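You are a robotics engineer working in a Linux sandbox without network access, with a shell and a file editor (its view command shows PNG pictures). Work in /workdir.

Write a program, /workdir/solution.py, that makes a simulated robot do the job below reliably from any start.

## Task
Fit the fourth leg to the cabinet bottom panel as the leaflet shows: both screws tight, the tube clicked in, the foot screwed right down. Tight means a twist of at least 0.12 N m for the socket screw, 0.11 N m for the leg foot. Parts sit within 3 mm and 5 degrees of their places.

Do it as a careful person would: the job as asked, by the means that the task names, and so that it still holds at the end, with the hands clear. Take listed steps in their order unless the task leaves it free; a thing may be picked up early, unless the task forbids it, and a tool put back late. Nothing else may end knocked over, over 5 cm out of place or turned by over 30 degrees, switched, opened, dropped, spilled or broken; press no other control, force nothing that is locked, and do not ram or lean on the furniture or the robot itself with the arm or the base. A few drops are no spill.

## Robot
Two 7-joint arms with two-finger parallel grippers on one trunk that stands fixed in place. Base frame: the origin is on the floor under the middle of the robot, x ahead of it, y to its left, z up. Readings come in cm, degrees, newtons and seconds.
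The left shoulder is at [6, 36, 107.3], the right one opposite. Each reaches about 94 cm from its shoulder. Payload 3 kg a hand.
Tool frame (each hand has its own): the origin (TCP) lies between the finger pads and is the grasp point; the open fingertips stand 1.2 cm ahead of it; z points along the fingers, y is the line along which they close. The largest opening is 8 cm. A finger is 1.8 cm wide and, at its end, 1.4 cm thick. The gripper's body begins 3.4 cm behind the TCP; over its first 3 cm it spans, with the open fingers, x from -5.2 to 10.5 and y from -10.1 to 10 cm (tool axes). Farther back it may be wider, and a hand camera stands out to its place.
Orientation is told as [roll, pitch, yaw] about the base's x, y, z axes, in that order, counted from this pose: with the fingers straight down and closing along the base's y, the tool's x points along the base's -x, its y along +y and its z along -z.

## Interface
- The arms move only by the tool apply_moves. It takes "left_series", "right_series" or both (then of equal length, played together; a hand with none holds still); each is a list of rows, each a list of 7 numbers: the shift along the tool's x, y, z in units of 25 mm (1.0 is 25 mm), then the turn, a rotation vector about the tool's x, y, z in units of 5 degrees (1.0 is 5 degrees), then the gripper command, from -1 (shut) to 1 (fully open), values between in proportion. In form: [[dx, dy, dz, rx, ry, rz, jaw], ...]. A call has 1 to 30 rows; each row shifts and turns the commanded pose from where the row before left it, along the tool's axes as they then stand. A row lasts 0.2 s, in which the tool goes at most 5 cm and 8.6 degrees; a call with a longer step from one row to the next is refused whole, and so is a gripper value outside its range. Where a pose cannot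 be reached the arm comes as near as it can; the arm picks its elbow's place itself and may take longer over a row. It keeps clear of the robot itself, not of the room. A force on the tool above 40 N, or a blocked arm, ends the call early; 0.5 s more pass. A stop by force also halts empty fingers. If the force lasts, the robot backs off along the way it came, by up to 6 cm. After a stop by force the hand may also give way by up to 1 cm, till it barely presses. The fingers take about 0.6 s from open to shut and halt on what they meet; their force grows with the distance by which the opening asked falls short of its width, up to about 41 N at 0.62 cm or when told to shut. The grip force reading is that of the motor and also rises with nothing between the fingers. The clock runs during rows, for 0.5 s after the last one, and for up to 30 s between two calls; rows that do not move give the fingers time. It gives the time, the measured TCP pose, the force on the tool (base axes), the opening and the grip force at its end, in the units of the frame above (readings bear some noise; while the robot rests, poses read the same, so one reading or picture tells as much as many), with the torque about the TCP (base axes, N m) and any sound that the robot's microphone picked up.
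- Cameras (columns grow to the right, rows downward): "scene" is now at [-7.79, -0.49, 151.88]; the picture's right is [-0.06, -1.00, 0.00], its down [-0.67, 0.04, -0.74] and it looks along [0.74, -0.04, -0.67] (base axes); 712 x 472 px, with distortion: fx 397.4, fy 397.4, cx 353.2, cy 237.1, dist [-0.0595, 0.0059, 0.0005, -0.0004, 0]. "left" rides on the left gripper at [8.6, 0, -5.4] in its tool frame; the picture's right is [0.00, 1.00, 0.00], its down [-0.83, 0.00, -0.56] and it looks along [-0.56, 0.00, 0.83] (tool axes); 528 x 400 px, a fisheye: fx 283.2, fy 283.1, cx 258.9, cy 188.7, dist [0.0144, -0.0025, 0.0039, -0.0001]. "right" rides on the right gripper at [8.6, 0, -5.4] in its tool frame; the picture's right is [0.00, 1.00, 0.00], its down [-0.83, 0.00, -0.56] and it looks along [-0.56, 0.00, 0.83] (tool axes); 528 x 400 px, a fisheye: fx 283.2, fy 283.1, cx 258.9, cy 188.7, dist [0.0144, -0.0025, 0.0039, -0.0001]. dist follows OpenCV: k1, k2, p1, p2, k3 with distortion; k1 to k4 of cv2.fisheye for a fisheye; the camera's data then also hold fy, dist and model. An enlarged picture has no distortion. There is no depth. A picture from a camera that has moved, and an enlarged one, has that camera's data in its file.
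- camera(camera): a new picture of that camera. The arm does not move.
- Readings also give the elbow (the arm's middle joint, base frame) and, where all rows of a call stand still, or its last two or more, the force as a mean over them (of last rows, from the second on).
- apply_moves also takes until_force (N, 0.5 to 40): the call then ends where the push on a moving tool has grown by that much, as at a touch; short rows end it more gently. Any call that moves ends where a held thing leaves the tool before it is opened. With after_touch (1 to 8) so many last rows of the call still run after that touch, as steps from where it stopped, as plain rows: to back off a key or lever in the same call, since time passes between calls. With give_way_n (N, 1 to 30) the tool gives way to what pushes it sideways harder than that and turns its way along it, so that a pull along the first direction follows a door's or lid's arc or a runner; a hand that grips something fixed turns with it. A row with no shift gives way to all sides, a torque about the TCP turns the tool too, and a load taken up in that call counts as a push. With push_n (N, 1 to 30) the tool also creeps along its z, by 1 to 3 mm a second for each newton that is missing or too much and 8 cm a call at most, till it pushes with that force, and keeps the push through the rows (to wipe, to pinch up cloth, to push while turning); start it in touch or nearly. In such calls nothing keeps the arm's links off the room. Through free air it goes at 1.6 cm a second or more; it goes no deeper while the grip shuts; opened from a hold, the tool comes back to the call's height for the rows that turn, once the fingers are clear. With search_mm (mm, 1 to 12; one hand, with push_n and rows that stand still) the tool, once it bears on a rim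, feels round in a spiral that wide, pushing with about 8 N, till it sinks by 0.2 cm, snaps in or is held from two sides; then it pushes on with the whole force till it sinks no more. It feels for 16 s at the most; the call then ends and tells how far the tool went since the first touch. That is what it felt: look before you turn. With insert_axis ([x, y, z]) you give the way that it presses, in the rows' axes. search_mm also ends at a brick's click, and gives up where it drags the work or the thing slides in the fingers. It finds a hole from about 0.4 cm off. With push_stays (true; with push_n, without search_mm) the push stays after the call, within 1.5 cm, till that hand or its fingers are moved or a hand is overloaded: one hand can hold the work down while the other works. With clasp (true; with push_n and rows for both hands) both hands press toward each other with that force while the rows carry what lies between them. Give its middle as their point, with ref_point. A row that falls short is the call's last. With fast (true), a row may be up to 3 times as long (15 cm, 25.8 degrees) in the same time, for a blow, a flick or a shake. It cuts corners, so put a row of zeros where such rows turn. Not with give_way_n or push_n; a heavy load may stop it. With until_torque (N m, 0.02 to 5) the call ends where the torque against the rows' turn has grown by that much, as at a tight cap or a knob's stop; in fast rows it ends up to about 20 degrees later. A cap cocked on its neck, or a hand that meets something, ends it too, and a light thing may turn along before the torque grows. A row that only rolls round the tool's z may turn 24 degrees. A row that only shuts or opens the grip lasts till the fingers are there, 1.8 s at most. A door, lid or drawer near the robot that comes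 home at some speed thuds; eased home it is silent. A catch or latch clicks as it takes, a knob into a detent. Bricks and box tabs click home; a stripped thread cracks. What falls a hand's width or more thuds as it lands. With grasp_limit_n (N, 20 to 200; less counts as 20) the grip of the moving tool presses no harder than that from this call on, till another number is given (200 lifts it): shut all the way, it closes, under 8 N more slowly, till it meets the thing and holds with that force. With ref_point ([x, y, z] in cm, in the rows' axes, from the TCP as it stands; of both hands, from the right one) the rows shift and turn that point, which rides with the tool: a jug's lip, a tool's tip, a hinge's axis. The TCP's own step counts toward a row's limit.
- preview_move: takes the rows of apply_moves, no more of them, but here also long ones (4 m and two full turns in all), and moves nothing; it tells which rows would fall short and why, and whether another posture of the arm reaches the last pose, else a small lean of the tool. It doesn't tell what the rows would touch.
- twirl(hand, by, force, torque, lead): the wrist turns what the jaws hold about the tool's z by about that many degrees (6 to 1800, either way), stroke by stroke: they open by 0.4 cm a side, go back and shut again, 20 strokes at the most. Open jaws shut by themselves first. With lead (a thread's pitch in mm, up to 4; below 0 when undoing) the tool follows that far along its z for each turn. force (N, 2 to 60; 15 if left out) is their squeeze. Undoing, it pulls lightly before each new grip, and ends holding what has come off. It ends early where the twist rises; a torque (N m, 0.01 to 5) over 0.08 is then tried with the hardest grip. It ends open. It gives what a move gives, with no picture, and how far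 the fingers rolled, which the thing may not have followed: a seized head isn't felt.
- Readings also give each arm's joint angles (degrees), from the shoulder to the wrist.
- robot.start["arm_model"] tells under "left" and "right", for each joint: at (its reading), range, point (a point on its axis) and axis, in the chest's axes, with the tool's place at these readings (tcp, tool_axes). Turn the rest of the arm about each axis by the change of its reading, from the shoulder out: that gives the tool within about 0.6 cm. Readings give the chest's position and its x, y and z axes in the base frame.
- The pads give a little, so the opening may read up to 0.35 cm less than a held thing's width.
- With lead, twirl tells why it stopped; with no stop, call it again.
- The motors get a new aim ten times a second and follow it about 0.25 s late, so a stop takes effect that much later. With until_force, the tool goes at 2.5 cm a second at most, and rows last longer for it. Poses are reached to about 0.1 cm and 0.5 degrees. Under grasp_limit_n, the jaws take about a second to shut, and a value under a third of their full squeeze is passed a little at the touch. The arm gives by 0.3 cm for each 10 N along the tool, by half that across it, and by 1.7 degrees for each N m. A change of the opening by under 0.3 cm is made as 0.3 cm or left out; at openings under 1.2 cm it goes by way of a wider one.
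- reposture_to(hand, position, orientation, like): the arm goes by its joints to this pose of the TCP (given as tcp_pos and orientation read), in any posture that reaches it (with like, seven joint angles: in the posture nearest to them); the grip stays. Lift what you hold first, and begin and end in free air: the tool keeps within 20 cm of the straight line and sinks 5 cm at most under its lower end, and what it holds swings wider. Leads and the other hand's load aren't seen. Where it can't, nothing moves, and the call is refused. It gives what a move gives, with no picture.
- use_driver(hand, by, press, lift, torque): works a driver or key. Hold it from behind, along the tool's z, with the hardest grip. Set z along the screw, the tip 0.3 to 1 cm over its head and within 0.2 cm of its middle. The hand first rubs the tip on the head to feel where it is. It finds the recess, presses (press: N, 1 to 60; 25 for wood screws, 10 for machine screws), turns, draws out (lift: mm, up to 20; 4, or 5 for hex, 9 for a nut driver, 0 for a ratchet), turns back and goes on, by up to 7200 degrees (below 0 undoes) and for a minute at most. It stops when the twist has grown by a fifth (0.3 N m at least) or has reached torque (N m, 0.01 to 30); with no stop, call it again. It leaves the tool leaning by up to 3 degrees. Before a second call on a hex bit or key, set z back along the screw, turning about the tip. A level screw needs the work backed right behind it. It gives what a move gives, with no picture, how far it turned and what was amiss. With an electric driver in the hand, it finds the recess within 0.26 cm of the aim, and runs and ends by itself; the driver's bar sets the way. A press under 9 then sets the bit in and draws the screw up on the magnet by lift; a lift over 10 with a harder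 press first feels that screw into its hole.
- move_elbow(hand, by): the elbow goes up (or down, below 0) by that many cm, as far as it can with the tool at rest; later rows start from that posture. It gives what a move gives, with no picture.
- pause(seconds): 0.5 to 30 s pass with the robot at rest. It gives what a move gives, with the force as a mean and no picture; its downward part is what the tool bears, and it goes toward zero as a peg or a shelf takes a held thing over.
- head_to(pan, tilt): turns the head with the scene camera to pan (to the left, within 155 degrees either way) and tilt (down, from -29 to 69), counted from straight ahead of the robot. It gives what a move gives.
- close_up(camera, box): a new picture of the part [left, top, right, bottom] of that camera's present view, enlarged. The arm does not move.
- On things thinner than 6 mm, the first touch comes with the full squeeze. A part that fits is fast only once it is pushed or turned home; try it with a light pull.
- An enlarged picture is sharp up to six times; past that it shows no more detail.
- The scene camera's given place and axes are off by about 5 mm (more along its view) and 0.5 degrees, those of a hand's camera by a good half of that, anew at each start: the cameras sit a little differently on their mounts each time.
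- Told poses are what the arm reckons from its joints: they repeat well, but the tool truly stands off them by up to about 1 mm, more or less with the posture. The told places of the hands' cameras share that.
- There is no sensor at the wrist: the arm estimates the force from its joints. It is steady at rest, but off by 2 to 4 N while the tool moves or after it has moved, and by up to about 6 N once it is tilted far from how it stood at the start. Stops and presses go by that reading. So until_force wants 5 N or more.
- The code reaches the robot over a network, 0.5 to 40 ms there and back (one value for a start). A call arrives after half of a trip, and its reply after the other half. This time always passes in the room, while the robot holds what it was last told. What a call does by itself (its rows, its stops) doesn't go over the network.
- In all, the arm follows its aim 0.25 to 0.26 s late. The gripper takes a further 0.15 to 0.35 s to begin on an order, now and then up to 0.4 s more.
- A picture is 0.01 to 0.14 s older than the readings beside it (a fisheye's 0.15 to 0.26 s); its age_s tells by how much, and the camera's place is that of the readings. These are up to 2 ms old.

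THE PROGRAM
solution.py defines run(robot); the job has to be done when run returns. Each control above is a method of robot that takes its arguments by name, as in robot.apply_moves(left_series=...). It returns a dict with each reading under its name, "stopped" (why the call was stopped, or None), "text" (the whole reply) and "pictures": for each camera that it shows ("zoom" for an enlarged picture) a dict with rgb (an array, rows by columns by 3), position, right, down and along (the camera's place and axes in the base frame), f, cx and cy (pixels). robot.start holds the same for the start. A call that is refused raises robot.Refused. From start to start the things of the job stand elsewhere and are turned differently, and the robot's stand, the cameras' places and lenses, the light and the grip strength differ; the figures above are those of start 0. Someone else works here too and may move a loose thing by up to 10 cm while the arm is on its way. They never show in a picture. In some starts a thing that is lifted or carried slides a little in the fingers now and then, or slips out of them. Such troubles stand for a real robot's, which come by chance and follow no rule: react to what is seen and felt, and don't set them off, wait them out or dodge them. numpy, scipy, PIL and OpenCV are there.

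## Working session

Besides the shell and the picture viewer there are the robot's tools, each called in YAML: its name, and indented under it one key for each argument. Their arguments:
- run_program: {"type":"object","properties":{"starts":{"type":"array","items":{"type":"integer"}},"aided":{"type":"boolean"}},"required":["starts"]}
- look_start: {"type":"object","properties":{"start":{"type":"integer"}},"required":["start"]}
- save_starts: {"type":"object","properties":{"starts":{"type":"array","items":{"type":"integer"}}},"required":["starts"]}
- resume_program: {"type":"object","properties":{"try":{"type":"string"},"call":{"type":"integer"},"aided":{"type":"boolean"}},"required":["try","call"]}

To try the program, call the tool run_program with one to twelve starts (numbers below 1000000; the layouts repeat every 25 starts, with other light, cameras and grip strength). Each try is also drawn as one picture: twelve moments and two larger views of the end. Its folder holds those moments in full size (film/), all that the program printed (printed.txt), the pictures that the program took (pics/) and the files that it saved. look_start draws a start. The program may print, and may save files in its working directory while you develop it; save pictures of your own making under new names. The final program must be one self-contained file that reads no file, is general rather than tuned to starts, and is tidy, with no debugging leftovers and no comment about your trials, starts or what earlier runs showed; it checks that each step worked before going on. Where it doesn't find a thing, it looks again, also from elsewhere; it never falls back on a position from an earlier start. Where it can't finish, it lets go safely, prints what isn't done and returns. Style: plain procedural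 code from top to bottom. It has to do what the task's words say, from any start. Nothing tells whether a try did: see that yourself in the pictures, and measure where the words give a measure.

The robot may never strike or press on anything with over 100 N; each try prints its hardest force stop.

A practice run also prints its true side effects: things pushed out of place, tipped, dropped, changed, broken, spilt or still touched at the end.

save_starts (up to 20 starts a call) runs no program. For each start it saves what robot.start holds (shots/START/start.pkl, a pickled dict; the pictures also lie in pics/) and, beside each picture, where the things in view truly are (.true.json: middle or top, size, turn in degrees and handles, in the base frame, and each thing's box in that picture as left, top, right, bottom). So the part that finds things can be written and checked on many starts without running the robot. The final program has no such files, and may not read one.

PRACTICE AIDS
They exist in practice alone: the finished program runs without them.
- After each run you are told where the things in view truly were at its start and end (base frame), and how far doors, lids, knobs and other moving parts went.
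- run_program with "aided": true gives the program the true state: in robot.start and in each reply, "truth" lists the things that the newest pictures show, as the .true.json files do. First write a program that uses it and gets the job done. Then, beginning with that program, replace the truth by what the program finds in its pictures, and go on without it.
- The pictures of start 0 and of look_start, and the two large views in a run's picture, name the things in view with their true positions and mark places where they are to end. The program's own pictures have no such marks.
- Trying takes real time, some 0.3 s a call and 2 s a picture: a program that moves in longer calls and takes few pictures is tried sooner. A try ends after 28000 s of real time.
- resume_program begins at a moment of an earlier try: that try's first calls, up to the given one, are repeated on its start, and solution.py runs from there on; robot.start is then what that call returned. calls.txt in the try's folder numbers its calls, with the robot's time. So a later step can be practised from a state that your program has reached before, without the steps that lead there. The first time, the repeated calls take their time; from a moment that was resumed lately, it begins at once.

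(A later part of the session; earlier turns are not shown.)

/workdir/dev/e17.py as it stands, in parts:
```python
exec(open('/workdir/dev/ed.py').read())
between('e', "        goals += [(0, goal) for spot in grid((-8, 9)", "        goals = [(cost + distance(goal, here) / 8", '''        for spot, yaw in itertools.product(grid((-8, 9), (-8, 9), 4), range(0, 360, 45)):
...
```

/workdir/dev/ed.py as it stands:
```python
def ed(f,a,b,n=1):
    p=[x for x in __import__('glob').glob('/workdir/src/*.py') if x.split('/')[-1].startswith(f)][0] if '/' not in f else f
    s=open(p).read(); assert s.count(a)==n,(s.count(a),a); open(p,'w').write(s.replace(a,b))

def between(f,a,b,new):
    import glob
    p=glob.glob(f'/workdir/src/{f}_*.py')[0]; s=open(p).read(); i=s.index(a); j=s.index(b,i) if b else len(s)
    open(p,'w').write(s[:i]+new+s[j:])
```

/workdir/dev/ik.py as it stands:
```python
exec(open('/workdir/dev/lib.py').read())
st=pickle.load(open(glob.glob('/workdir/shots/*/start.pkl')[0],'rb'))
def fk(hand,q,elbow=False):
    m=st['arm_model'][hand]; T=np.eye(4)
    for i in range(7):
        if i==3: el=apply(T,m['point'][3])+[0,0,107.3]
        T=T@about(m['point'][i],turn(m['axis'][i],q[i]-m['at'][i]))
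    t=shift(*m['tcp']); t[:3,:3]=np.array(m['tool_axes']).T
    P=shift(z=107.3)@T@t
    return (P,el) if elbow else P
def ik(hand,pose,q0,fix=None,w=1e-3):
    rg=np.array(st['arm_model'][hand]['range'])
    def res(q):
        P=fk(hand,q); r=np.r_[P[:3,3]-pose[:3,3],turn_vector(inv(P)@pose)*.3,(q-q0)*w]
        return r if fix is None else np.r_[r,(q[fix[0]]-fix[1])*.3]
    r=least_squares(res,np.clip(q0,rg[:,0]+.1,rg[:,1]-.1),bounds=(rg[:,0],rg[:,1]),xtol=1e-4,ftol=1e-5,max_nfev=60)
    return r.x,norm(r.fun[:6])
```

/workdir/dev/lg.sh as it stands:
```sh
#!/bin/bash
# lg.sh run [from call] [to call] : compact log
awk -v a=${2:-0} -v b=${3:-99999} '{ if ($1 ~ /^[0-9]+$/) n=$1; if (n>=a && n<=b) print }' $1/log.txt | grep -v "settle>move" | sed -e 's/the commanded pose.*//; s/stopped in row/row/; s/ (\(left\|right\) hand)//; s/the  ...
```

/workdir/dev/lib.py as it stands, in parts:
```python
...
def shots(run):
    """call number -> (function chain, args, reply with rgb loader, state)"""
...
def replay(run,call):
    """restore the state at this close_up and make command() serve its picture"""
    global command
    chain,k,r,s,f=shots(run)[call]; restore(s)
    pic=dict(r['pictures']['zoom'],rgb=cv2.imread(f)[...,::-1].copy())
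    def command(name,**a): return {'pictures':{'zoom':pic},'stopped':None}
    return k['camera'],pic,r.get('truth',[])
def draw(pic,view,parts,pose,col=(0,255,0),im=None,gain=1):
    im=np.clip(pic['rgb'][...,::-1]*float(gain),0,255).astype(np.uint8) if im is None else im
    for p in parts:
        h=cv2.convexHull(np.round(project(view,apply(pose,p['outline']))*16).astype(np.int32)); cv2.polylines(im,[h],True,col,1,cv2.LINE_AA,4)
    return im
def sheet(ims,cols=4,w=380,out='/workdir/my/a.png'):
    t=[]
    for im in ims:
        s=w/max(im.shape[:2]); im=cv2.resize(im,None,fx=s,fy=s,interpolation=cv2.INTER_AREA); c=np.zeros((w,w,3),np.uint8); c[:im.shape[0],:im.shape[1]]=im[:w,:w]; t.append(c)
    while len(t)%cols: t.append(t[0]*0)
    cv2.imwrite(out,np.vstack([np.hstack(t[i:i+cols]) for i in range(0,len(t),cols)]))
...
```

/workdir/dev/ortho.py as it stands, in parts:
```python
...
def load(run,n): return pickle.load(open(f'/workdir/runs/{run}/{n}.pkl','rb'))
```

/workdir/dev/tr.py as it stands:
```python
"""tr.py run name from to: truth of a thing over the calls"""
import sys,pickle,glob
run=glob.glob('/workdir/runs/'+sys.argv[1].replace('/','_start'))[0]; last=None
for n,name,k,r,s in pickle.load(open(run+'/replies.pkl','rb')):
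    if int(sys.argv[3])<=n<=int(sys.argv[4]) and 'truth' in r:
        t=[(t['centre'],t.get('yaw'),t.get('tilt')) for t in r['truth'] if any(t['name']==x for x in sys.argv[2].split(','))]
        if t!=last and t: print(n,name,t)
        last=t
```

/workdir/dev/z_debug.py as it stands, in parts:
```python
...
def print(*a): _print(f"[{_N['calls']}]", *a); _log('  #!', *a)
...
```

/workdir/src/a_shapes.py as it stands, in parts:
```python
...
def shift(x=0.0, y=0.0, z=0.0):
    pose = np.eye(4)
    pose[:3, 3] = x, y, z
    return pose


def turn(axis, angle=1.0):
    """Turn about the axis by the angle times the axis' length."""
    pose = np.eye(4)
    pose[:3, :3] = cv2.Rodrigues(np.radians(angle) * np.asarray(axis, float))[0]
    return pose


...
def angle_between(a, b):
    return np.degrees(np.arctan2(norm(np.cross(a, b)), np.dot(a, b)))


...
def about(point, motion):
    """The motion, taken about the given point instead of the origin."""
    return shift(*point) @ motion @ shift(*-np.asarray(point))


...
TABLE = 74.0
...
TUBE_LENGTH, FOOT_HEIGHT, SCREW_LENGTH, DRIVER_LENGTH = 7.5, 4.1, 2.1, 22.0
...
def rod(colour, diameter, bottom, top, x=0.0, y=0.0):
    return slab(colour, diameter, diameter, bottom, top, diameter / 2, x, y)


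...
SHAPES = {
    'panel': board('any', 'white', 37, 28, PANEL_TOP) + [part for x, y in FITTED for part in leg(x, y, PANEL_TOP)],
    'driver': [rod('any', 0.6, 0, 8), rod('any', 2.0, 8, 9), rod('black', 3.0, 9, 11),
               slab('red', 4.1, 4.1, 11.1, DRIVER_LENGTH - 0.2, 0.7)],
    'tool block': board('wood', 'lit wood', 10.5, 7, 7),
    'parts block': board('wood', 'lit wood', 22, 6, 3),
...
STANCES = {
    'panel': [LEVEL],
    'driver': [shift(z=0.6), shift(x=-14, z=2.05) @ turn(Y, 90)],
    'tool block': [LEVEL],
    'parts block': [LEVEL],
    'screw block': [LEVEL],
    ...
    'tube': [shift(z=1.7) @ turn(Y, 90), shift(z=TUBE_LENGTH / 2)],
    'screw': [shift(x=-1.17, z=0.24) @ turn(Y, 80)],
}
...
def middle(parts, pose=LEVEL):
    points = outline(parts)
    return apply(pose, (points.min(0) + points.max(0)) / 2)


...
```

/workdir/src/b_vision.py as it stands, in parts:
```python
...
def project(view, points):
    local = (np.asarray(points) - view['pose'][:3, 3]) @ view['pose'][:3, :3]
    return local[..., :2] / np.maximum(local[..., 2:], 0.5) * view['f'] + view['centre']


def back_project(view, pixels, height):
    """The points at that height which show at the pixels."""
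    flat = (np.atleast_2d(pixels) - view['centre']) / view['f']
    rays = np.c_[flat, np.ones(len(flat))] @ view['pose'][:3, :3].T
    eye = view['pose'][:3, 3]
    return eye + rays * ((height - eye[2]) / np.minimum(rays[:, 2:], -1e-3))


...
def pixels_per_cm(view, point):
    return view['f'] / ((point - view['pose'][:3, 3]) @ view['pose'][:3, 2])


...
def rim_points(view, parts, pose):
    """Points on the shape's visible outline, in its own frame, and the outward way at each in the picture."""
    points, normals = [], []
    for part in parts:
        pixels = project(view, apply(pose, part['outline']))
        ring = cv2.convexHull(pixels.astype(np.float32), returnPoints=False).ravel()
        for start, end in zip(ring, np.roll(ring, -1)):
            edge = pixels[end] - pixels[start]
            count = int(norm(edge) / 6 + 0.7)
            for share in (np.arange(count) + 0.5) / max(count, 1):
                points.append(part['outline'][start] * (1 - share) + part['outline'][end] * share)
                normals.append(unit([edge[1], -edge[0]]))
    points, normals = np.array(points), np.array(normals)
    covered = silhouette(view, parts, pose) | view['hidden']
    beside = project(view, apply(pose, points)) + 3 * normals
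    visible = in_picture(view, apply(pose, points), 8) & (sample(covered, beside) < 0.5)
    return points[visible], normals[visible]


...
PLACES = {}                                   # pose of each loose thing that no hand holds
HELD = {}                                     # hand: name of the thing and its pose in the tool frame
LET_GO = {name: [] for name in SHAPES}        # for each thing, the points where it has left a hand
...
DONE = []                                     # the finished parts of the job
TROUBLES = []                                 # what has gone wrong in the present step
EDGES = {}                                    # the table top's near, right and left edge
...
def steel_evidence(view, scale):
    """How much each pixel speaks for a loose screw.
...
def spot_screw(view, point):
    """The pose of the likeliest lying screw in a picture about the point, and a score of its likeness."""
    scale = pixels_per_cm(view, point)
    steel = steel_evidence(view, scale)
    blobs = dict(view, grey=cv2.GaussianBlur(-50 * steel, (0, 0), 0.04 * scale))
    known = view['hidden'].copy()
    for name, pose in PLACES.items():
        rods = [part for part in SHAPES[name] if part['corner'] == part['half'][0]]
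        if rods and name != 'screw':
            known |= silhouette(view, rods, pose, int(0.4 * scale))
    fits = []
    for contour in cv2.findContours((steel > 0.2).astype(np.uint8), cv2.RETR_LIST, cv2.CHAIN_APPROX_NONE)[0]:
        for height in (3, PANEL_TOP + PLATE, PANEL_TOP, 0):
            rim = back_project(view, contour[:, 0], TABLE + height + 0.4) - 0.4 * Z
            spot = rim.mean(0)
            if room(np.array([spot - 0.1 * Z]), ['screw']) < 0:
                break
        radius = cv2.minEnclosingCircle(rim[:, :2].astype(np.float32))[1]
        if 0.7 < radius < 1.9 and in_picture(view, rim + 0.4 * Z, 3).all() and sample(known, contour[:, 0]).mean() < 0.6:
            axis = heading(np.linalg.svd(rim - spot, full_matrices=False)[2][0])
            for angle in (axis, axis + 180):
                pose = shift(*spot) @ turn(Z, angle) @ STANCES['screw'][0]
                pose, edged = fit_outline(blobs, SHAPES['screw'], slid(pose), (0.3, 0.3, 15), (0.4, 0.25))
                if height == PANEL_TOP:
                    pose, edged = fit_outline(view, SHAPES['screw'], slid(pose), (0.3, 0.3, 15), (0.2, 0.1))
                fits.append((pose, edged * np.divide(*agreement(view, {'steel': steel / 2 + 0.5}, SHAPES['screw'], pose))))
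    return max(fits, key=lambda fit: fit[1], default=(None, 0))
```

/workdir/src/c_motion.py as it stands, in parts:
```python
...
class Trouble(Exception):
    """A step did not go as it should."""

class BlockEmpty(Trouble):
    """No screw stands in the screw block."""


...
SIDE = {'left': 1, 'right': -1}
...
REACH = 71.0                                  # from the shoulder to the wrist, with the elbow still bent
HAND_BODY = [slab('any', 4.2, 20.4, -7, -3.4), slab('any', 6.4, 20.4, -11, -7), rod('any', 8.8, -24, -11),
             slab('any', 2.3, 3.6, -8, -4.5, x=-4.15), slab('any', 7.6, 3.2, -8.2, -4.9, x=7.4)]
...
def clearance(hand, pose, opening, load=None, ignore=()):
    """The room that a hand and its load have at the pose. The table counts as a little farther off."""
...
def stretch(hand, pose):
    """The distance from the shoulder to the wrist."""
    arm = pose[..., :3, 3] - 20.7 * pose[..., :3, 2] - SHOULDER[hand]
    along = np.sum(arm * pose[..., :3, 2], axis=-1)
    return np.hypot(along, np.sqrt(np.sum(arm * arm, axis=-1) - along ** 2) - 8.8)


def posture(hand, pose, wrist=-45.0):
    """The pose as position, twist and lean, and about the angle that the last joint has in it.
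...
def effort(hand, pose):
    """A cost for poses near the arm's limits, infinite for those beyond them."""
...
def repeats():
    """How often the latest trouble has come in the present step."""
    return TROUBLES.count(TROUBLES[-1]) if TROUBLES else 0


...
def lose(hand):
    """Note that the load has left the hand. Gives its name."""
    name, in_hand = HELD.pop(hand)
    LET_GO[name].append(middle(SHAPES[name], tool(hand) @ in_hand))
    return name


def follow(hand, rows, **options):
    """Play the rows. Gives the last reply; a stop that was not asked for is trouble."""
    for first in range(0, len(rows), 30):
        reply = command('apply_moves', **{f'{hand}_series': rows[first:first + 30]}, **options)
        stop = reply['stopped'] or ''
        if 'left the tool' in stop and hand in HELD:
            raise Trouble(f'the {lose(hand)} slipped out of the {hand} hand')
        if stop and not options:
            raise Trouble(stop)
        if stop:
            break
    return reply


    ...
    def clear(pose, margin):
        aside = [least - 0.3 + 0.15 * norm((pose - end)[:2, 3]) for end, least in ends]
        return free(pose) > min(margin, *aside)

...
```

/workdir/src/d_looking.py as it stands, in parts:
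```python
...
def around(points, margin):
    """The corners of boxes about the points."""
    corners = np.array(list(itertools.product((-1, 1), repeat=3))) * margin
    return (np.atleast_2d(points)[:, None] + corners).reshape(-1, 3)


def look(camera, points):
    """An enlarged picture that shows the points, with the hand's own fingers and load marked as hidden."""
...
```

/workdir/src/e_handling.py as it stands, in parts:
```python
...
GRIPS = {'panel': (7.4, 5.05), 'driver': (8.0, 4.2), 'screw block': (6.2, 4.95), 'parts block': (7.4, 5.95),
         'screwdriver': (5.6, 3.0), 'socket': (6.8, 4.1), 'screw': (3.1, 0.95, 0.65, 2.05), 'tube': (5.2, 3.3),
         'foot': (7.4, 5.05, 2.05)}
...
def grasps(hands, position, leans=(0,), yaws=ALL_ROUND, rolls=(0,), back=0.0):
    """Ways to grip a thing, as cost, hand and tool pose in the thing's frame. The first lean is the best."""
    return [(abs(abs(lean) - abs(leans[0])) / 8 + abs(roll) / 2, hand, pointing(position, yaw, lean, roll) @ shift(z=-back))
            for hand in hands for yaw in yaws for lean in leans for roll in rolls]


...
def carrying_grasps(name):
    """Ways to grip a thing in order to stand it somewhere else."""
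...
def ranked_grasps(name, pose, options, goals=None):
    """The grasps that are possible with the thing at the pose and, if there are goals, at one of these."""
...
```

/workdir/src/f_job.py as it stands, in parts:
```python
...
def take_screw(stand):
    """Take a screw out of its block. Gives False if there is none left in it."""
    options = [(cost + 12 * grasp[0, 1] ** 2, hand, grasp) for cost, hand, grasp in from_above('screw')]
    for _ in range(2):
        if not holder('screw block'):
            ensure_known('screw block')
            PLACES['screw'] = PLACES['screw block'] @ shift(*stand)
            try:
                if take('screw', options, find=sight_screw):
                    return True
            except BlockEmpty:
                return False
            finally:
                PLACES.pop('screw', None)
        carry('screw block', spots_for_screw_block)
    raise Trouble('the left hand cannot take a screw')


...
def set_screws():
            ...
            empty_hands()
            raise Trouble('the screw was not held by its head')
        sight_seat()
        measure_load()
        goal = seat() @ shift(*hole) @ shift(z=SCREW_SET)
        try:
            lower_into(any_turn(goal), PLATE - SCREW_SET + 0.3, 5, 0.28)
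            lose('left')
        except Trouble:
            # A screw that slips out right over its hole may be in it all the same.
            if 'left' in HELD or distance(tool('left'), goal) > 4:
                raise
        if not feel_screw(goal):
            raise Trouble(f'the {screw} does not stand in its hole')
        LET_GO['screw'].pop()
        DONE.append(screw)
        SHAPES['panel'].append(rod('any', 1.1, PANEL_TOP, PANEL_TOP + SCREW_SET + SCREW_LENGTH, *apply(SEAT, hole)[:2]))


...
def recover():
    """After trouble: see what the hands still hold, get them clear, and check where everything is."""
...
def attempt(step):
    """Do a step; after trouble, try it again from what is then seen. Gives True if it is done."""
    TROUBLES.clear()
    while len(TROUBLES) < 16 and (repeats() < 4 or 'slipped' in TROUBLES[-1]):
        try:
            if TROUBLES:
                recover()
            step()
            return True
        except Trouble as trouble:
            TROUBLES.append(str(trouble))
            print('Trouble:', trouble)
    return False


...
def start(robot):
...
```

```bash
cd /workdir; W=170 dev/lg.sh runs/044_start151 180 222 | grep -v "park>\|close_up\|# outl\|# seen [ps]\|travel" | cut -c1-160; for s in 152 157; do grep "use_driver\|# load.*driver\|# felt" runs/044_start$s/log.txt | cut -c1-150; done; W=170 dev/lg.sh runs/044_start157 160 180 | grep -v "close_up\|# outl\|# seen [ps]" | cut -c1-150;  W=170 dev/lg.sh runs/044_start159 293 302 | grep -v "close_up\|# outl\|# seen [ps]" | cut -c1-150
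```

```text
 # seat [71.19 5.44 75.9 ] -91.50 socket err [-0.01 0.14 0.05] tilt 0.0/0 yaw 0.5
 # tip contrast 0.079 [array([0.02, 0.16, 0.09])]
 # load [ 0.42 -0.02 19.8 ] [-0.02 0. -1. ] driver err [ 0.04 0.14 -4.31] tilt 0.7/0 yaw 89.9
191 t250 drive_screws use_driver L [71.26 9.24 96.33] [ 1 -2 -120] F[-1 0 -5] w4.2 j[ 42 -27 63 -83] |stopped: the twist has grown |heard: click
192 t252 drive_screws>move L [ 71.2 9.25 100.46] [ 1 -2 -120] F[-1 0 -5] w4.2 j[ 44 -25 67 -84]
 # seat [71.19 5.43 75.9 ] -91.50 socket err [-0.01 0.13 0.05] tilt 0.0/0 yaw 0.5
 # tip contrast 0.079 [array([ 0.03, 0.2 , -0.03])]
 # load [ 0.38 -0.06 19.8 ] [-0.01 0. -1. ] driver err [-0.03 0.12 -4.43] tilt 1.0/1 yaw -89.9
206 t287 drive_screws use_driver L [71.13 2.47 96.33] [ 1 -2 -121] F[ 0 1 -4] w4.2 j[ 40 -28 67 -80] |stopped: the force on the tool passed its limit at 40 N (t
207 t289 drive_screws>move L [ 71.12 2.42 100.45] [ 1 -2 -121] F[-1 0 -5] w4.2 j[ 41 -26 71 -81]
 #! Trouble: the second screw was not driven home: the force on the tool passed its limit at 40 N (the readings are from after the stop); 
 # seat [71.19 5.45 75.9 ] -91.52 socket err [-0.01 0.15 0.05] tilt 0.0/0 yaw 0.5
 # tip contrast 0.079 [array([-0.01, 0.14, 0.03])]
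 # load [ 0.38 -0.06 19.8 ] [-0.01 0. -1. ] driver err [ 0.02 0.17 -4.37] tilt 1.0/1 yaw -89.8
220 t321 drive_screws use_driver L [71.33 2.19 96.33] [ 0 -1 -120] F[ 0 0 -5] w4.2 j[ 38 -27 68 -80] |stopped: the twist has grown |heard: click
221 t322 drive_screws>move L [ 71.34 2.24 100.48] [ 0 -1 -120] F[-1 0 -5] w4.2 j[ 38 -26 73 -81]
#STEP put the driver back call 221
  # felt True
  # felt True
  # load [ 0.51 -0.06 19.79] [-0.02  0.   -1.  ] driver err [ 0.04  0.05 -4.31] tilt 1.1/1 yaw 89.9
  # load [ 0.47 -0.06 19.8 ] [-0.02  0.   -1.  ] driver err [ 0.05  0.04 -4.36] tilt 1.0/1 yaw 90.0
216 t303 drive_screws use_driver L [80.58 40.87 96.32] [   0   -2 -116] F[ 0 -2 -5] w4.2 j[  20  -13   68 -114] |stopped: the twist has grown |heard: 
  # load [ 0.51 -0.08 19.79] [-0.02  0.   -1.  ] driver err [ 0.11  0.1  -4.34] tilt 1.4/1 yaw -90.0
229 t336 drive_screws use_driver L [80.23 47.62 96.3 ] [   1   -2 -116] F[ 0 -1 -6] w4.2 j[  19  -12   69 -120] |stopped: the twist has grown |heard: 
  # load [ 0.49 -0.06 19.8 ] [-0.02  0.   -1.  ] driver err [ 0.06  0.13 -4.34] tilt 1.3/1 yaw -89.8
  # felt True
  # felt True
  # load [-0.41  0.14 19.8 ] [ 0.02 -0.01 -1.  ] driver err [ 0.1   0.11 -4.4 ] tilt 1.1/1 yaw 89.9
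  # load [-0.39  0.04 19.8 ] [ 0.02 -0.   -1.  ] driver err [ 0.03  0.17 -4.35] tilt 0.7/0 yaw 89.9
309 t396 drive_screws use_driver L [73.38 25.94 96.3 ] [  0   2 -94] F[ 1  0 -5] w4.19 j[-15   6  58 -88] |stopped: the twist has grown |heard: click
  # load [-0.41  0.02 19.8 ] [ 0.02 -0.   -1.  ] driver err [-0.02  0.15 -4.4 ] tilt 0.9/0 yaw -89.9
323 t431 drive_screws use_driver L [72.7  19.47 96.32] [  1   2 -83] F[ 0  0 -5] w4.19 j[-13   5  58 -72] |stopped: the twist has grown |heard: click
  # load [-0.41 -0.02 19.8 ] [ 0.02  0.   -1.  ] driver err [ 0.01  0.11 -4.43] tilt 0.8/0 yaw 90.0
160 t184 set_down>release>move L [78.81 31.3 83.28] [ 0 0 85] F[ 0 0 -1] w1.86 j[-14 14 52 81]
162 t189 find_fallen_screw>go_to_any>travel L [78.73 30.64 94.05] [ 0 0 -75] F[ 2 -1 0] w1.86 j[ 14 -10 61 -65]
 # spot 0.56 [78.53 29.64 76.14] 84 screw err [-0.06 0.06 0.02] tilt 80.0/80 yaw -56.4 [([78.7, 30.6, 76.3], 80), ([73.5, 26.3, 76.9], 0)]
166 t192 find_fallen_screw>go_to_any>travel L [79.32 27.71 85.41] [ 0 0 -75] F[1 0 2] w1.86 j[ 13 -12 55 -63]
 # spot 0.39 [78.39 29.6 76.14] 89 screw err [-0.3 0.03 0.02] tilt 80.0/80 yaw -50.7 [([78.7, 30.6, 76.3], 80)]
170 t198 stand_fallen_screw>take>travel L [78.56 37.81 85.25] [ 0 38 89] F[ 0 -1 2] w3.07 j[ 3 38 68 60]
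 # spot 0.36 [78.6 29.62 76.14] 84 screw err [0. 0.05 0.02] tilt 80.0/80 yaw -55.8 [([78.7, 30.6, 76.3], 80)]
174 t200 stand_fallen_screw>take>travel L [79.54 38.48 84.59] [ 0 43 84] F[-1 0 2] w3.07 j[ 5 38 77 58]
 #! Trouble: row 3: the force on the tool passed its limit at 40 N (the readings are from after the stop); 
176 t203 recover>move L [79.24 34.34 85.53] [ 0 43 84] F[2 0 1] w3.07 j[ 6 39 73 59]
178 t208 survey>park>travel L [ 39.98 54.88 103.93] [ 0 0 84] F[0 0 0] w3.07 j[-6 -3 56 58]
 # spot 0.29 [71.88 27.26 76.14] 72 screw err [-0. 0.04 0.02] tilt 80.0/80 yaw 79.9 [([72.2, 28.2, 76.3], 80)]
295 t386 stand_fallen_screw>take>travel L [74.49 35.67 84.64] [ 0 43 72] F[ 0 -1 -1] w3.11 j[14 27 76 52]
 # spot 0.39 [72.03 27.32 76.14] 75 screw err [0.1 0.12 0.02] tilt 80.0/80 yaw 82.8 [([72.2, 28.2, 76.3], 80)]
299 t388 stand_fallen_screw>take>travel L [74.35 35.88 84.65] [ 0 43 75] F[ 0 -1 0] w3.11 j[14 29 74 52]
 #! Trouble: row 3: the force on the tool passed its limit at 40 N (the readings are from after the stop); 
301 t391 recover>move L [74.3 35.52 89.39] [ 1 42 76] F[ 0 1 -2] w3.11 j[14 28 77 56]
```

```bash
cd /workdir; python3 dev/tr.py 044/156 "socket screw" 160 175 | uniq -f2 | head; W=170 dev/lg.sh runs/044_start156 160 215 | grep -v "close_up\|# outl\|# seen" | cut -c1-150 | head -30; W=170 dev/lg.sh runs/044_start150 255 300 | grep -v "close_up\|# outl\|park" | cut -c1-150; python3 dev/tr.py 044/150 "leg tube" 260 272 | uniq -f2
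```

```text
160 preview_move [([73.3, 19.6, 76.9], 89.0, 0), ([82.1, 29.4, 76.3], 129.0, 80)]
165 apply_moves [([73.3, 19.6, 76.9], 89.0, 0), ([82.1, 29.4, 76.4], 136.0, 81)]
166 apply_moves [([73.3, 19.6, 76.9], 89.0, 0), ([82.1, 29.4, 80.2], 136.0, 81)]
167 preview_move [([73.3, 19.6, 76.9], 89.0, 0), ([82.1, 29.5, 80.3], 136.0, 81)]
168 apply_moves [([73.3, 19.6, 76.9], 89.0, 0), ([80.3, 26.4, 76.9], 173.0, 180)]
161 t172 lift>take>travel L [81.86 28.83 87.4 ] [ 0 0 -104] F[1 0 1] w3.1 j[ 28 -26 63 -88]
163 t175 take>grip>move L [81.79 28.72 77.71] [ 0 0 -104] F[1 0 3] w3.1 j[ 26 -29 57 -87]
164 t176 take>grip>move L [81.91 28.76 77.4 ] [ 0 0 -104] F[1 1 1] w3.1 j[ 26 -29 57 -87]
165 t178 take>grip>set_opening L [81.91 28.76 77.41] [ 0 0 -104] F[1 1 2] w0.99 j[ 26 -29 57 -87]
166 t179 take>lift_off>move L [81.9 28.71 81.29] [ 0 0 -104] F[0 0 2] w0.99 j[ 27 -28 59 -87]
168 t181 set_down>go_over>travel L [82.03 28.15 84.42] [ 0 0 -126] F[0 1 3] w0.4 j[ 31 -30 62 -108] |stopped: row 5: the held thing left the tool; 
 #! Trouble: the screw slipped out of the left hand
169 t182 recover>move L [81.98 28.09 89.43] [ 0 0 -126] F[0 0 1] w0.0 j[ 32 -29 66 -108]
171 t186 survey>park>travel L [ 40.13 54.94 103.97] [ 0 0 -110] F[ 0 -1 1] w0.0 j[ 24 13 57 -149]
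174 t190 take_screw>take>travel L [61.02 5.24 88.97] [ 0 0 -102] F[1 0 3] w3.1 j[ 46 -34 50 -51]
178 t194 find_fallen_screw>go_to_any>travel L [82.51 28.71 93.83] [ 0 -1 -105] F[0 1 2] w3.1 j[ 39 -33 73 -87]
 # spot 0.0 [([73.3, 19.6, 76.9], 0), ([80.3, 26.4, 76.9], 180)]
182 t195 find_fallen_screw>go_to_any>travel L [82.1 29.56 94.03] [ 0 0 -105] F[0 0 1] w3.1 j[ 39 -33 72 -87]
 # spot 0.0 [([73.3, 19.6, 76.9], 0), ([80.3, 26.4, 76.9], 180)]
186 t197 find_fallen_screw>go_to_any>travel L [82.54 30.26 94.04] [ 0 0 -105] F[0 1 2] w3.1 j[ 39 -33 73 -88]
 # spot 0.04 [75.1 35.98 76.14] 166 screw err [-6.2 9.83 -0.58] tilt 80.0/180 yaw -7.1 [([73.3, 19.6, 76.9], 0), ([80.3, 26.4, 76.9], 180)]
190 t201 find_fallen_screw>go_to_any>travel L [60.45 2.91 94.14] [ 0 0 -105] F[1 0 1] w3.1 j[ 50 -32 56 -54]
 # spot 0.05 [71.81 12.07 76.64] 4 screw err [-0.46 -7.45 -0.08] tilt 80.0/0 yaw -84.6 [([73.3, 19.6, 76.9], 0), ([80.3, 26.4, 76.9], 180)]
194 t206 find_fallen_screw>go_to_any>travel L [82.43 28.6 93.91] [ 0 0 15] F[ 0 -1 1] w3.1 j[ 19 -16 69 27]
 # spot 0.0 [([73.3, 19.6, 76.9], 0), ([80.3, 26.4, 76.9], 180)]
198 t209 find_fallen_screw>go_to_any>travel L [82.08 29.63 94.06] [ 0 0 15] F[0 0 2] w3.1 j[ 19 -16 68 27]
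 # spot 0 [([73.3, 19.6, 76.9], 0), ([80.3, 26.4, 76.9], 180)]
202 t211 find_fallen_screw>go_to_any>travel L [82.5 30.26 93.91] [ 0 0 15] F[ 0 -1 2] w3.1 j[ 19 -16 69 26]
 # spot 0.0 [([73.3, 19.6, 76.9], 0), ([80.3, 26.4, 76.9], 180)]
206 t214 find_fallen_screw>go_to_any>travel L [60.67 2.87 94.07] [ 0 0 15] F[0 0 2] w3.1 j[ 30 -17 52 57]
 # spot 0.17 [60.88 7.92 77.24] -16 screw err [-11.42 -11.97 0.52] tilt 80.0/0 yaw 74.9 [([73.3, 19.6, 76.9], 0), ([80.3, 26.4, 76.9], 180)]
210 t218 find_fallen_screw>go_to_any>travel L [82.44 28.69 94.03] [ 0 0 15] F[-1 0 2] w3.1 j[ 20 -16 69 27]
 # spot 0.0 [([73.3, 19.6, 76.9], 0), ([80.3, 26.4, 76.9], 180)]
214 t220 find_fallen_screw>go_to_any>travel L [82.07 29.51 94.01] [ 0 0 15] F[-1 -1 2] w3.1 j[ 20 -16 68 27]
256 t350 take_anyhow>take>travel R [ 85.56 -41.37 86.19] [-15 0 80] F[0 0 1] w5.21 j[ 2 -4 38 -82]
 # seen tube err [-0.12 0.1 0. ] tilt 90.0/90 yaw 53.0
260 t352 take_anyhow>take>travel R [ 85.41 -41.61 86.13] [-15 0 80] F[ 2 -2 1] w5.21 j[ 2 -4 39 -82]
263 t356 take>grip>move R [ 88. -42.03 76.49] [-15 0 80] F[2 0 1] w5.21 j[ 2 -4 39 -82]
264 t357 take>grip>set_opening R [ 87.99 -42.04 76.46] [-15 0 80] F[ 1 -1 1] w3.19 j[ 2 -4 39 -82]
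265 t358 take>lift_off>move R [ 87.95 -42.03 80.36] [-15 0 80] F[ 1 -2 1] w1.6 j[ 2 -5 40 -82] |stopped: row 3: the held thing left the tool; 
 #! Trouble: the tube slipped out of the right hand
266 t360 recover>move R [ 87.97 -42.05 85.33] [-15 0 80] F[ 1 -1 -1] w0.0 j[ 2 -5 43 -82]
 # after tube err [0.19 0.18 0. ] tilt 90.0/90 yaw 83.1 [([92.9, -40.9, 75.7], 90)]
271 t368 face_tube>go_to_any>travel R [ 87.58 -45.14 83.1 ] [-31 -15 109] F[ 2 -1 1] w0.0 j[ 12 30 37 -140]
 # seen tube err [0.08 0.31 0. ] tilt 90.0/90 yaw 88.8
 # tube end 0.662
 # tube end 0.851
277 t399 lift>take>travel R [ 64.29 -25.55 86.27] [ 0 0 89] F[1 0 1] w7.42 j[-12 9 37 -85]
 # seen parts block err [-0.17 -0.63 0. ] tilt 0.0/0 yaw 0.1
 # seen screw block err [-0.32 -0.23 0. ] tilt 0.0/0 yaw -0.5
281 t402 lift>take>travel R [ 64.33 -26.03 86.29] [ 0 0 89] F[2 0 2] w7.42 j[-12 8 38 -85]
283 t405 take>grip>move R [ 64.34 -26.18 76.35] [ 0 0 89] F[ 0 -1 2] w7.42 j[-10 13 28 -88]
284 t406 take>grip>set_opening R [ 64.31 -26.19 76.36] [ 0 0 89] F[1 1 3] w5.98 j[-10 13 27 -88]
285 t408 take>lift_off>move R [ 64.25 -26.18 80.25] [ 0 0 89] F[ 1 -1 -2] w5.98 j[-11 11 31 -86]
287 t409 set_down>go_over>travel R [ 62.3 -21.79 78.37] [ 0 0 89] F[ 2 -2 0] w5.98 j[ -9 11 27 -83]
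288 t411 clear_away>set_down>move R [ 62.22 -21.77 76.39] [ 0 0 89] F[ 1 -1 1] w5.98 j[-10 13 26 -84] |stopped: row 8: TOUCH; 
289 t412 set_down>release>set_opening R [ 62.23 -21.76 76.4 ] [ 0 0 89] F[1 0 2] w7.4 j[-10 13 26 -84]
290 t413 set_down>release>move R [ 62.24 -21.74 82.37] [ 0 0 89] F[ 0 -2 1] w7.4 j[-11 10 32 -82]
 #! Trouble: no hand can move the tube
291 t443 recover>move R [ 62.19 -21.75 87.28] [ 0 0 89] F[ 1 -1 0] w7.4 j[-12 8 37 -80]
 # after tube err [0.08 0.31 0. ] tilt 90.0/90 yaw 88.8 [([92.9, -40.9, 75.7], 90)]
296 t450 face_tube>go_to_any>travel R [ 88.36 -45.42 83.36] [-28 -17 111] F[ 1 -2 -1] w7.4 j[ -16 54 54 -145]
 # seen tool block err [-0.19 -0.36 0. ] tilt 0.0/0 yaw 2.1
 # seen tube err [0.05 0.23 0. ] tilt 90.0/90 yaw 89.3
 # tube end 0.625
 # tube end 0.829
 #! Trouble: no hand can move the tube
260 apply_moves [([88.7, -39.9, 75.7], 27.0, 90)]
264 apply_moves [([88.6, -39.9, 75.7], -7.0, 90)]
265 apply_moves [([91.7, -40.7, 75.7], -12.0, 90)]
266 apply_moves [([92.9, -40.9, 75.7], -12.0, 90)]
```

```bash
cd /workdir; cat > dev/t30.py <<'E'
exec(open('/workdir/dev/lib.py').read())
print([ (j['range']) for j in pickle.load(open(glob.glob('/workdir/shots/*/start.pkl')[0],'rb'))['arm_model']['right']['joints']] if 0 else '')
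sh=shots('044/150'); c=[n for n in sh if 271<n<277][-1]
replay('044/150',c)
print({k:(v[:3,3].round(1)) for k,v in PLACES.items()}, PLACES['tube'][:3,2], EDGES)
g=list(itertools.islice(ranked_grasps('tube',PLACES['tube'],carrying_grasps('tube')),5)); print(len(g))
for c,(h,gr) in g: print(c,h,(PLACES['tube']@gr)[:3,3],(PLACES['tube']@gr)[:3,2])
for c,h,gr in carrying_grasps('tube'):
    p=PLACES['tube']@gr
    if h=='right' and p[2,2]<-0.45 and abs(p[2,1])<0.06 and stretch(h,p)<73:
        print(round(c,1),p[:3,3],p[:3,2],'camup %.1f'%p[2,0],'st %.1f'%stretch(h,p),'j7 %.0f'%posture(h,p)[1],effort(h,p),[round(float(clearance(h,p@shift(z=-b),5.2,None,['tube'])),2) for b in (0,3,10)])
E
python3 dev/t30.py; grep -n "range" dev/ik.py | head -5; python3 - <<'E'
import pickle,glob
s=pickle.load(open(glob.glob('/workdir/shots/*/start.pkl')[0],'rb'))
m=s['arm_model']['right']; print(type(m), [ (j['range']) for j in (m['joints'] if isinstance(m,dict) else m)])
E
```

```text
{'tool block': array([ 89.5, -24.4,  74. ]), 'parts block': array([ 64.3, -25.5,  74. ]), 'screwdriver': array([63. , 16.5, 75.5]), 'foot': array([ 64.2, -36.4,  74.8]), 'panel': array([81.7, 21.9, 74. ]), 'screw block': array([ 74.1, -18.2,  74. ]), 'driver': array([ 89.2, -24. ,  74.6]), 'tube': array([ 93. , -40.6,  75.7])} [0.23 0.97 0.  ] {'near': np.float64(55.622728982768386), 'right': np.float64(-60.77027386308024), 'left': np.float64(61.154077984545616)}
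0
5:    for i in range(7):
12:    rg=np.array(st['arm_model'][hand]['range'])Traceback (most recent call last):
  File "<stdin>", line 3, in <module>
KeyError: 'joints'
```

```bash
cd /workdir; cat > dev/t31.py <<'E'
exec(open('/workdir/dev/lib.py').read())
print(pickle.load(open(glob.glob('/workdir/shots/*/start.pkl')[0],'rb'))['arm_model']['right']['range'])
for run,lo,name in (('044/150',271,'tube'),('042/144',241,'driver')):
    sh=shots(run); c=[n for n in sh if n>lo][1]
    replay(run,c); P=PLACES[name]; print(name,middle(SHAPES[name],P),P[:3,2])
    GRIPS['tube']=(8,3.3)
    base=carrying_grasps(name) if name=='tube' else [o for z in (15.5,13.5,18.5,5) for o in grasps(SIDE,(-0.7,0,z),(90,75,105,120,135,60,45),[0])+grasps(SIDE,(-0.7,0,z),(-90,-75,-105,-120,-60,-45,-135),[180])]
    for skew in (-50,-35,-20,20,35,50):
        opts=[(c,h,about([0,0,g[2,3]],turn(X,skew))@g) for c,h,g in base]
        g=list(itertools.islice(ranked_grasps(name,P,opts),1))
        st=min((stretch(h,P@g),h) for c,h,g in opts if (P@g)[2,2]<-.45 and abs((P@g)[2,1])<.3)
        print(skew,'minst %.1f %s'%st,[(round(c,1),h,(P@gr)[:3,3],(P@gr)[:3,2]) for c,(h,gr) in g])
E
python3 dev/t31.py
```

```text
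[[-164.0, 164.0], [-99.0, 99.0], [-164.0, 164.0], [6.0, 174.0], [-164.0, 164.0], [-33.0, 179.0], [-209.0, 119.0]]
tube [ 92.98 -40.59  75.7 ] [0.23 0.97 0.  ]
-50 minst 70.5 right []
-35 minst 72.1 right []
-20 minst 73.5 right []
20 minst 71.7 right []
35 minst 70.2 right [(np.float64(16.3), 'right', array([ 92.27, -43.33,  76.26]), array([ 0.59,  0.4 , -0.7 ]))]
50 minst 69.6 right []
driver [87.61 15.11 76.05] [0.23 0.97 0.  ]
-50 minst 68.5 left []
-35 minst 70.2 left []
-20 minst 72.8 left []
20 minst 72.9 left []
35 minst 70.2 left []
50 minst 68.4 left []
```

```bash
cd /workdir; f(){ W=170 dev/lg.sh runs/044_start$1 $2 $3 | grep -v "close_up\|# outl\|park>\|# seen [ps]" | cut -c1-150; }; f 152 255 263; echo; f 152 335 351; echo; f 154 245 259; echo; f 158 395 409; echo; W=170 dev/lg.sh runs/044_start155 270 290 | grep " R " | cut -c1-140
```

```text
255 t390 return_driver>release>set_opening R [ 87.49 -24.11 89.16] [ -1 -62 1] F[2 4 0] w7.99 j[ 34 -138 21 114]
256 t391 return_driver>release>move R [ 82.19 -23.92 91.44] [ 1 -62 -1] F[ 3 3 -2] w7.99 j[ 48 -142 29 114]
#STEP click the tube in call 259
261 t406 face_tube>go_to_any>travel R [78.06 -0.43 90.29] [ -3 -26 29] F[0 2 0] w7.99 j[ 16 -25 27 13]
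 #! Trouble: the tube is not where it was

335 t517 set_down>release>set_opening R [66.93 3.58 77.88] [ 0 0 142] F[1 1 0] w7.4 j[ 20 -22 48 -97]
336 t518 set_down>release>move R [66.94 3.58 83.8 ] [ 0 0 142] F[0 3 0] w7.4 j[ 21 -21 53 -98]
340 t526 fetch>take>travel L [67.02 3.6 87.91] [ 0 0 37] F[ 0 -1 1] w7.43 j[ 30 -25 53 79]
 # seen foot err [ 0.03 -0.04 0.05] tilt 0.0/0 yaw 68.8
344 t529 fetch>take>travel L [66.54 3.89 87.9 ] [ 0 0 29] F[0 0 1] w7.43 j[ 32 -26 52 72]
348 t533 take>grip>move L [66.52 3.85 77.92] [ 0 0 29] F[ 0 -2 1] w7.43 j[ 27 -31 44 74]
349 t535 take>grip>set_opening L [66.52 3.86 77.92] [ 0 0 29] F[ 0 -2 1] w0.0 j[ 27 -31 44 74]
350 t536 take>grip>set_opening L [66.52 3.85 77.92] [ 0 0 29] F[ 0 -2 1] w7.45 j[ 27 -31 44 74]
351 t537 take>grip>move L [66.57 3.84 82.86] [ 0 0 28] F[1 0 0] w7.45 j[ 31 -30 49 73]
 #! Trouble: the left hand did not get hold of the foot

245 t327 face_tube>go_to_any>travel R [ 82.78 -29.95 83.81] [ 8 -24 32] F[ 0 1 -2] w7.99 j[ 36 -16 31 -29]
 # seen tube err [0.39 0.54 0. ] tilt 90.0/90 yaw -11.8
 # tube end 0.867
 # tube end 0.688
251 t360 lift>take>travel R [ 84.39 -26.67 85.89] [ 0 0 41] F[ 1 -1 0] w5.18 j[ 25 -24 67 -26]
 # seen tool block err [0.25 0.73 0. ] tilt 0.0/0 yaw 0.1
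 # seen tube err [0.08 0.35 0. ] tilt 90.0/90 yaw -12.3
255 t365 lift>take>travel R [ 84.11 -26.71 85.92] [ 0 0 41] F[ 0 0 -1] w5.18 j[ 24 -24 67 -25]
258 t368 take>grip>move R [ 84.18 -26.93 78.45] [ 0 0 41] F[ 2 -1 0] w5.18 j[ 22 -24 62 -26] |stopped: row 4: TOUCH; 
259 t369 take>grip>move R [ 83.91 -26.86 80.9 ] [ 1 0 41] F[1 1 0] w5.18 j[ 23 -23 64 -26]
 #! Trouble: the right hand did not get hold of the tube

395 t616 set_down>release>set_opening R [66.54 13.07 78.04] [ 0 -30 36] F[ 0 -2 3] w7.42 j[ 6 -30 8 26]
396 t618 set_down>release>move R [64.11 11.22 83.24] [ 0 -30 36] F[ 0 -3 0] w7.42 j[ 6 -30 7 28]
400 t626 fetch>take>travel L [66.56 13.13 87.95] [ 0 0 36] F[-2 0 -2] w7.42 j[ 9 -6 45 61]
 # seen foot err [-0.01 0.05 0.05] tilt 0.0/0 yaw 56.7
404 t630 fetch>take>travel L [66.56 12.82 87.77] [ 0 0 40] F[-2 0 -1] w7.42 j[ 8 -6 44 65]
406 t633 take>grip>move L [66.45 13.1 77.91] [ 0 0 41] F[-2 0 1] w7.42 j[ 6 -7 35 66]
407 t634 take>grip>set_opening L [66.45 13.11 77.9 ] [ 0 0 41] F[-2 0 0] w0.0 j[ 6 -7 35 66]
408 t636 take>grip>set_opening L [66.45 13.11 77.9 ] [ 0 0 41] F[-2 0 0] w7.42 j[ 6 -7 35 66]
409 t637 take>grip>move L [66.55 13.04 82.91] [ 0 0 40] F[0 0 0] w7.42 j[ 7 -6 40 65]
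 #! Trouble: the left hand did not get hold of the foot

272 t355 return_driver>go>travel R [ 88.54 -13.68 98.36] [ 0 -62 0] F[ 0 -2 -4] w4.18 j[ 18 -107 18 101]
274 t357 return_driver>move R [ 88.65 -13.64 95.74] [ 0 -62 0] F[ 0 -2 0] w4.18 j[ 17 -110 17 104] |stopped: row 5: TOUCH; 
275 t364 return_driver>feel_for_hole R [ 88.73 -13.96 89.32] [ -1 -62 1] F[ 1 -1 1] w4.18 j[ 16 -120 18 114] |stopped: row 2: it sank and be
276 t365 return_driver>move R [ 88.73 -13.94 89.32] [ -1 -63 1] F[ 0 -2 6] w4.18 j[ 16 -121 18 114]
277 t367 return_driver>release>set_opening R [ 88.72 -13.95 89.31] [ -1 -62 1] F[ 1 -1 1] w8.0 j[ 16 -120 18 114]
278 t368 return_driver>release>move R [ 83.46 -14.01 91.72] [ -1 -62 1] F[ 0 -2 0] w8.0 j[ 30 -130 27 118]
280 t373 return_driver>park>travel R [ 39.95 -54.98 103.92] [0 0 1] F[ 0 -1 1] w8.0 j[ 32 19 58 -45]
282 t378 face_tube>go_to_any>travel R [ 79.19 -16.05 83.2 ] [-27 -18 -8] F[-1 -1 1] w8.0 j[131 15 54 32]
288 t385 take_anyhow>take>travel R [ 81.66 -28.98 85.45] [ 8 20 -62] F[ 0 -2 -1] w5.19 j[131 68 79 40]
```

```bash
cd /workdir; cat > /tmp/e5.py <<'E'
exec(open('/workdir/dev/ed.py').read())
# A
ed('c', '''class BlockEmpty(Trouble):''', '''class Slip(Trouble):
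    """The load has left the hand."""


class BlockEmpty(Trouble):''')
ed('c', "raise Trouble(f'the {lose(hand)} slipped", "raise Slip(f'the {lose(hand)} slipped")
between('f', "    while len(TROUBLES) < 16", "    return False\n\n\n# Each", '''    for number in range(20):
        try:
            if number:
                recover()
            step()
            return True
        except Slip as slip:
            print('Trouble:', slip)
            TROUBLES.clear()
        except Trouble as trouble:
            print('Trouble:', trouble)
            TROUBLES.append(str(trouble))
        if repeats() == 4:
            break
''')
ed('b', "# what has gone wrong in the present step", "# what has gone wrong in the present step, since the last slip")
ed('f', "        except Trouble:\n            # A screw that slips out right over its hole may be in it all the same.\n            if 'left' in HELD or distance", "        except Slip:\n            # A screw that slips out right over its hole may be in it all the same.\n            if distance")
# B
ed('c', "rod('any', 8.8, -24, -11)", "rod('any', 9.6, -24, -11)")
# C
ed('b', "    points, normals = np.array(points), np.array(normals)\n", "    if not points:\n        return points, normals\n    points, normals = np.array(points), np.array(normals)\n")
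# D
ed('a', "'screw': [shift(x=-1.17, z=0.24) @ turn(Y, 80)],", "'screw': [shift(x=-1.17, z=0.24) @ turn(Y, 80), shift(z=SCREW_LENGTH) @ turn(Y, 180)],")
ed('b', '''        if 0.7 < radius < 1.9 and''', '''        if 0.55 < radius < 1.9 and''')
ed('b', '''            for angle in (axis, axis + 180):
                pose = shift(*spot) @ turn(Z, angle) @ STANCES['screw'][0]
''', '''            on_its_head = shift(*back_project(view, project(view, spot + 0.4 * Z), spot[2] + 0.8)[0] - 0.8 * Z) @ STANCES['screw'][1]
            for pose in [shift(*spot) @ turn(Z, angle) @ STANCES['screw'][0] for angle in (axis, axis + 180)] + [on_its_head]:
''')
ed('b', "The pose of the likeliest lying screw", "The pose of the likeliest fallen screw")
E
python3 /tmp/e5.py; cat > dev/t32.py <<'E'
exec(open('/workdir/dev/lib.py').read())
ims=[]
for run in ('044/156','044/157','044/159','044/160'):
  sh=shots(run); k=0
  for c in sh:
    if 'fallen_screw' in sh[c][0] and 'measure' not in sh[c][0] and 'stand>' not in sh[c][0] and k<(16 if run=='044/156' else 8):
        k+=1
        cam,pic,truth=replay(run,c)
        pt=LET_GO['screw'][-1]*[1,1,0]+TABLE*Z
        v=look(cam,around(pt,[3,3,0])); PLACES.pop('screw',None)
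        pose,l=spot_screw(v,pt)
        ts=[(t['centre'],t['tilt']) for t in truth if t['name']=='socket screw' and t['tilt']>30]
        print(run,c,'%.2f'%l, None if pose is None else (middle(SHAPES['screw'],pose).round(1),round(angle_between(pose[:3,2],Z))),ts)
        if run=='044/156' and c>170 and len(ims)<4:
            im=draw(pic,v,SHAPES['screw'],pose) if pose is not None else pic['rgb'][...,::-1].copy()
            q=project(v,np.array(ts[0][0])).astype(int); ims.append(im[max(q[1]-50,0):q[1]+50,max(q[0]-50,0):q[0]+50])
sheet(ims,4,250)
E
python3 dev/t32.py
```

```text
044/156 147 0.40 (array([82.1, 29.5, 76.3]), 80) [([82.1, 29.4, 76.3], 80)]
044/156 151 0.49 (array([82. , 29.5, 76.3]), 80) [([82.1, 29.4, 76.3], 80)]
044/156 155 0.54 (array([82. , 29.4, 76.3]), 80) [([82.1, 29.4, 76.3], 80)]
044/156 159 0.47 (array([82.3, 29.7, 77. ]), 180) [([82.1, 29.4, 76.3], 80)]
044/156 180 0.00 (array([57.5,  6.3, 74.4]), 80) [([80.3, 26.4, 76.9], 180)]
044/156 184 0.00 (array([59.6,  8.4, 74.4]), 80) [([80.3, 26.4, 76.9], 180)]
044/156 188 0.25 (array([74. , 36.9, 77.5]), 180) [([80.3, 26.4, 76.9], 180)]
044/156 192 0.20 (array([71.2, 13.4, 76.8]), 80) [([80.3, 26.4, 76.9], 180)]
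044/156 196 0.00 (array([91.9, 36.1, 76.8]), 80) [([80.3, 26.4, 76.9], 180)]
044/156 200 0.00 (array([91.9, 36.1, 76.8]), 80) [([80.3, 26.4, 76.9], 180)]
044/156 204 0.00 (array([91.9, 36.1, 76.8]), 80) [([80.3, 26.4, 76.9], 180)]
044/156 208 0.18 (array([62.6, -0.2, 77.4]), 80) [([80.3, 26.4, 76.9], 180)]
044/156 212 0.00 (array([91.9, 36.1, 76.8]), 80) [([80.3, 26.4, 76.9], 180)]
044/156 216 0.00 (array([91.9, 36.1, 76.8]), 80) [([80.3, 26.4, 76.9], 180)]
044/156 220 0.00 (array([95.8, 39.4, 76.3]), 80) [([80.3, 26.4, 76.9], 180)]
044/156 224 0.18 (array([57.5, -1.4, 75. ]), 180) [([80.3, 26.4, 76.9], 180)]
044/157 127 0.18 (array([75.1, 50.3, 77.5]), 180) [([82.5, 36.5, 76.3], 80)]
044/157 131 0.00 None []Traceback (most recent call last):
  File "/workdir/dev/t32.py", line 11, in <module>
    pose,l=spot_screw(v,pt)
           ~~~~~~~~~~^^^^^^
  File "<string>", line 634, in spot_screw
  File "<string>", line 618, in steel_evidence
  File "<string>", line 318, in silhouette
    a = empty(shape, dtype, order, device=device)
ValueError: negative dimensions are not allowed
```

```bash
cd /workdir; cat > dev/t33.py <<'E'
exec(open('/workdir/dev/lib.py').read())
ims=[]
for c,p in ((180,(80.3,26.4,76.9)),(196,(80.3,26.4,76.9)),(212,(80.3,26.4,76.9)),(159,(82.1,29.4,76.3))):
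    cam,pic,truth=replay('044/156',c)
    pt=np.array([82,28,74.]); v=look(cam,around(pt,[3,3,0])); PLACES.pop('screw',None)
    s=pixels_per_cm(v,pt); st=steel_evidence(v,s); q=project(v,np.array(p)).astype(int); r=int(2.5*s); print(s)
    cut=lambda im: im[max(q[1]-r,0):q[1]+r,max(q[0]-r,0):q[0]+r]
    ims+=[cv2.resize(cut(pic['rgb'][...,::-1]),(240,240)),cv2.resize(cv2.cvtColor(cut((st*127+128).astype(np.uint8)),cv2.COLOR_GRAY2BGR),(240,240))]
sheet(ims[::2]+ims[1::2],4,240)
E
python3 dev/t33.py
```

```text
11.939478103000528
12.457324227954603
12.396002880945622
50.27597930573497
```

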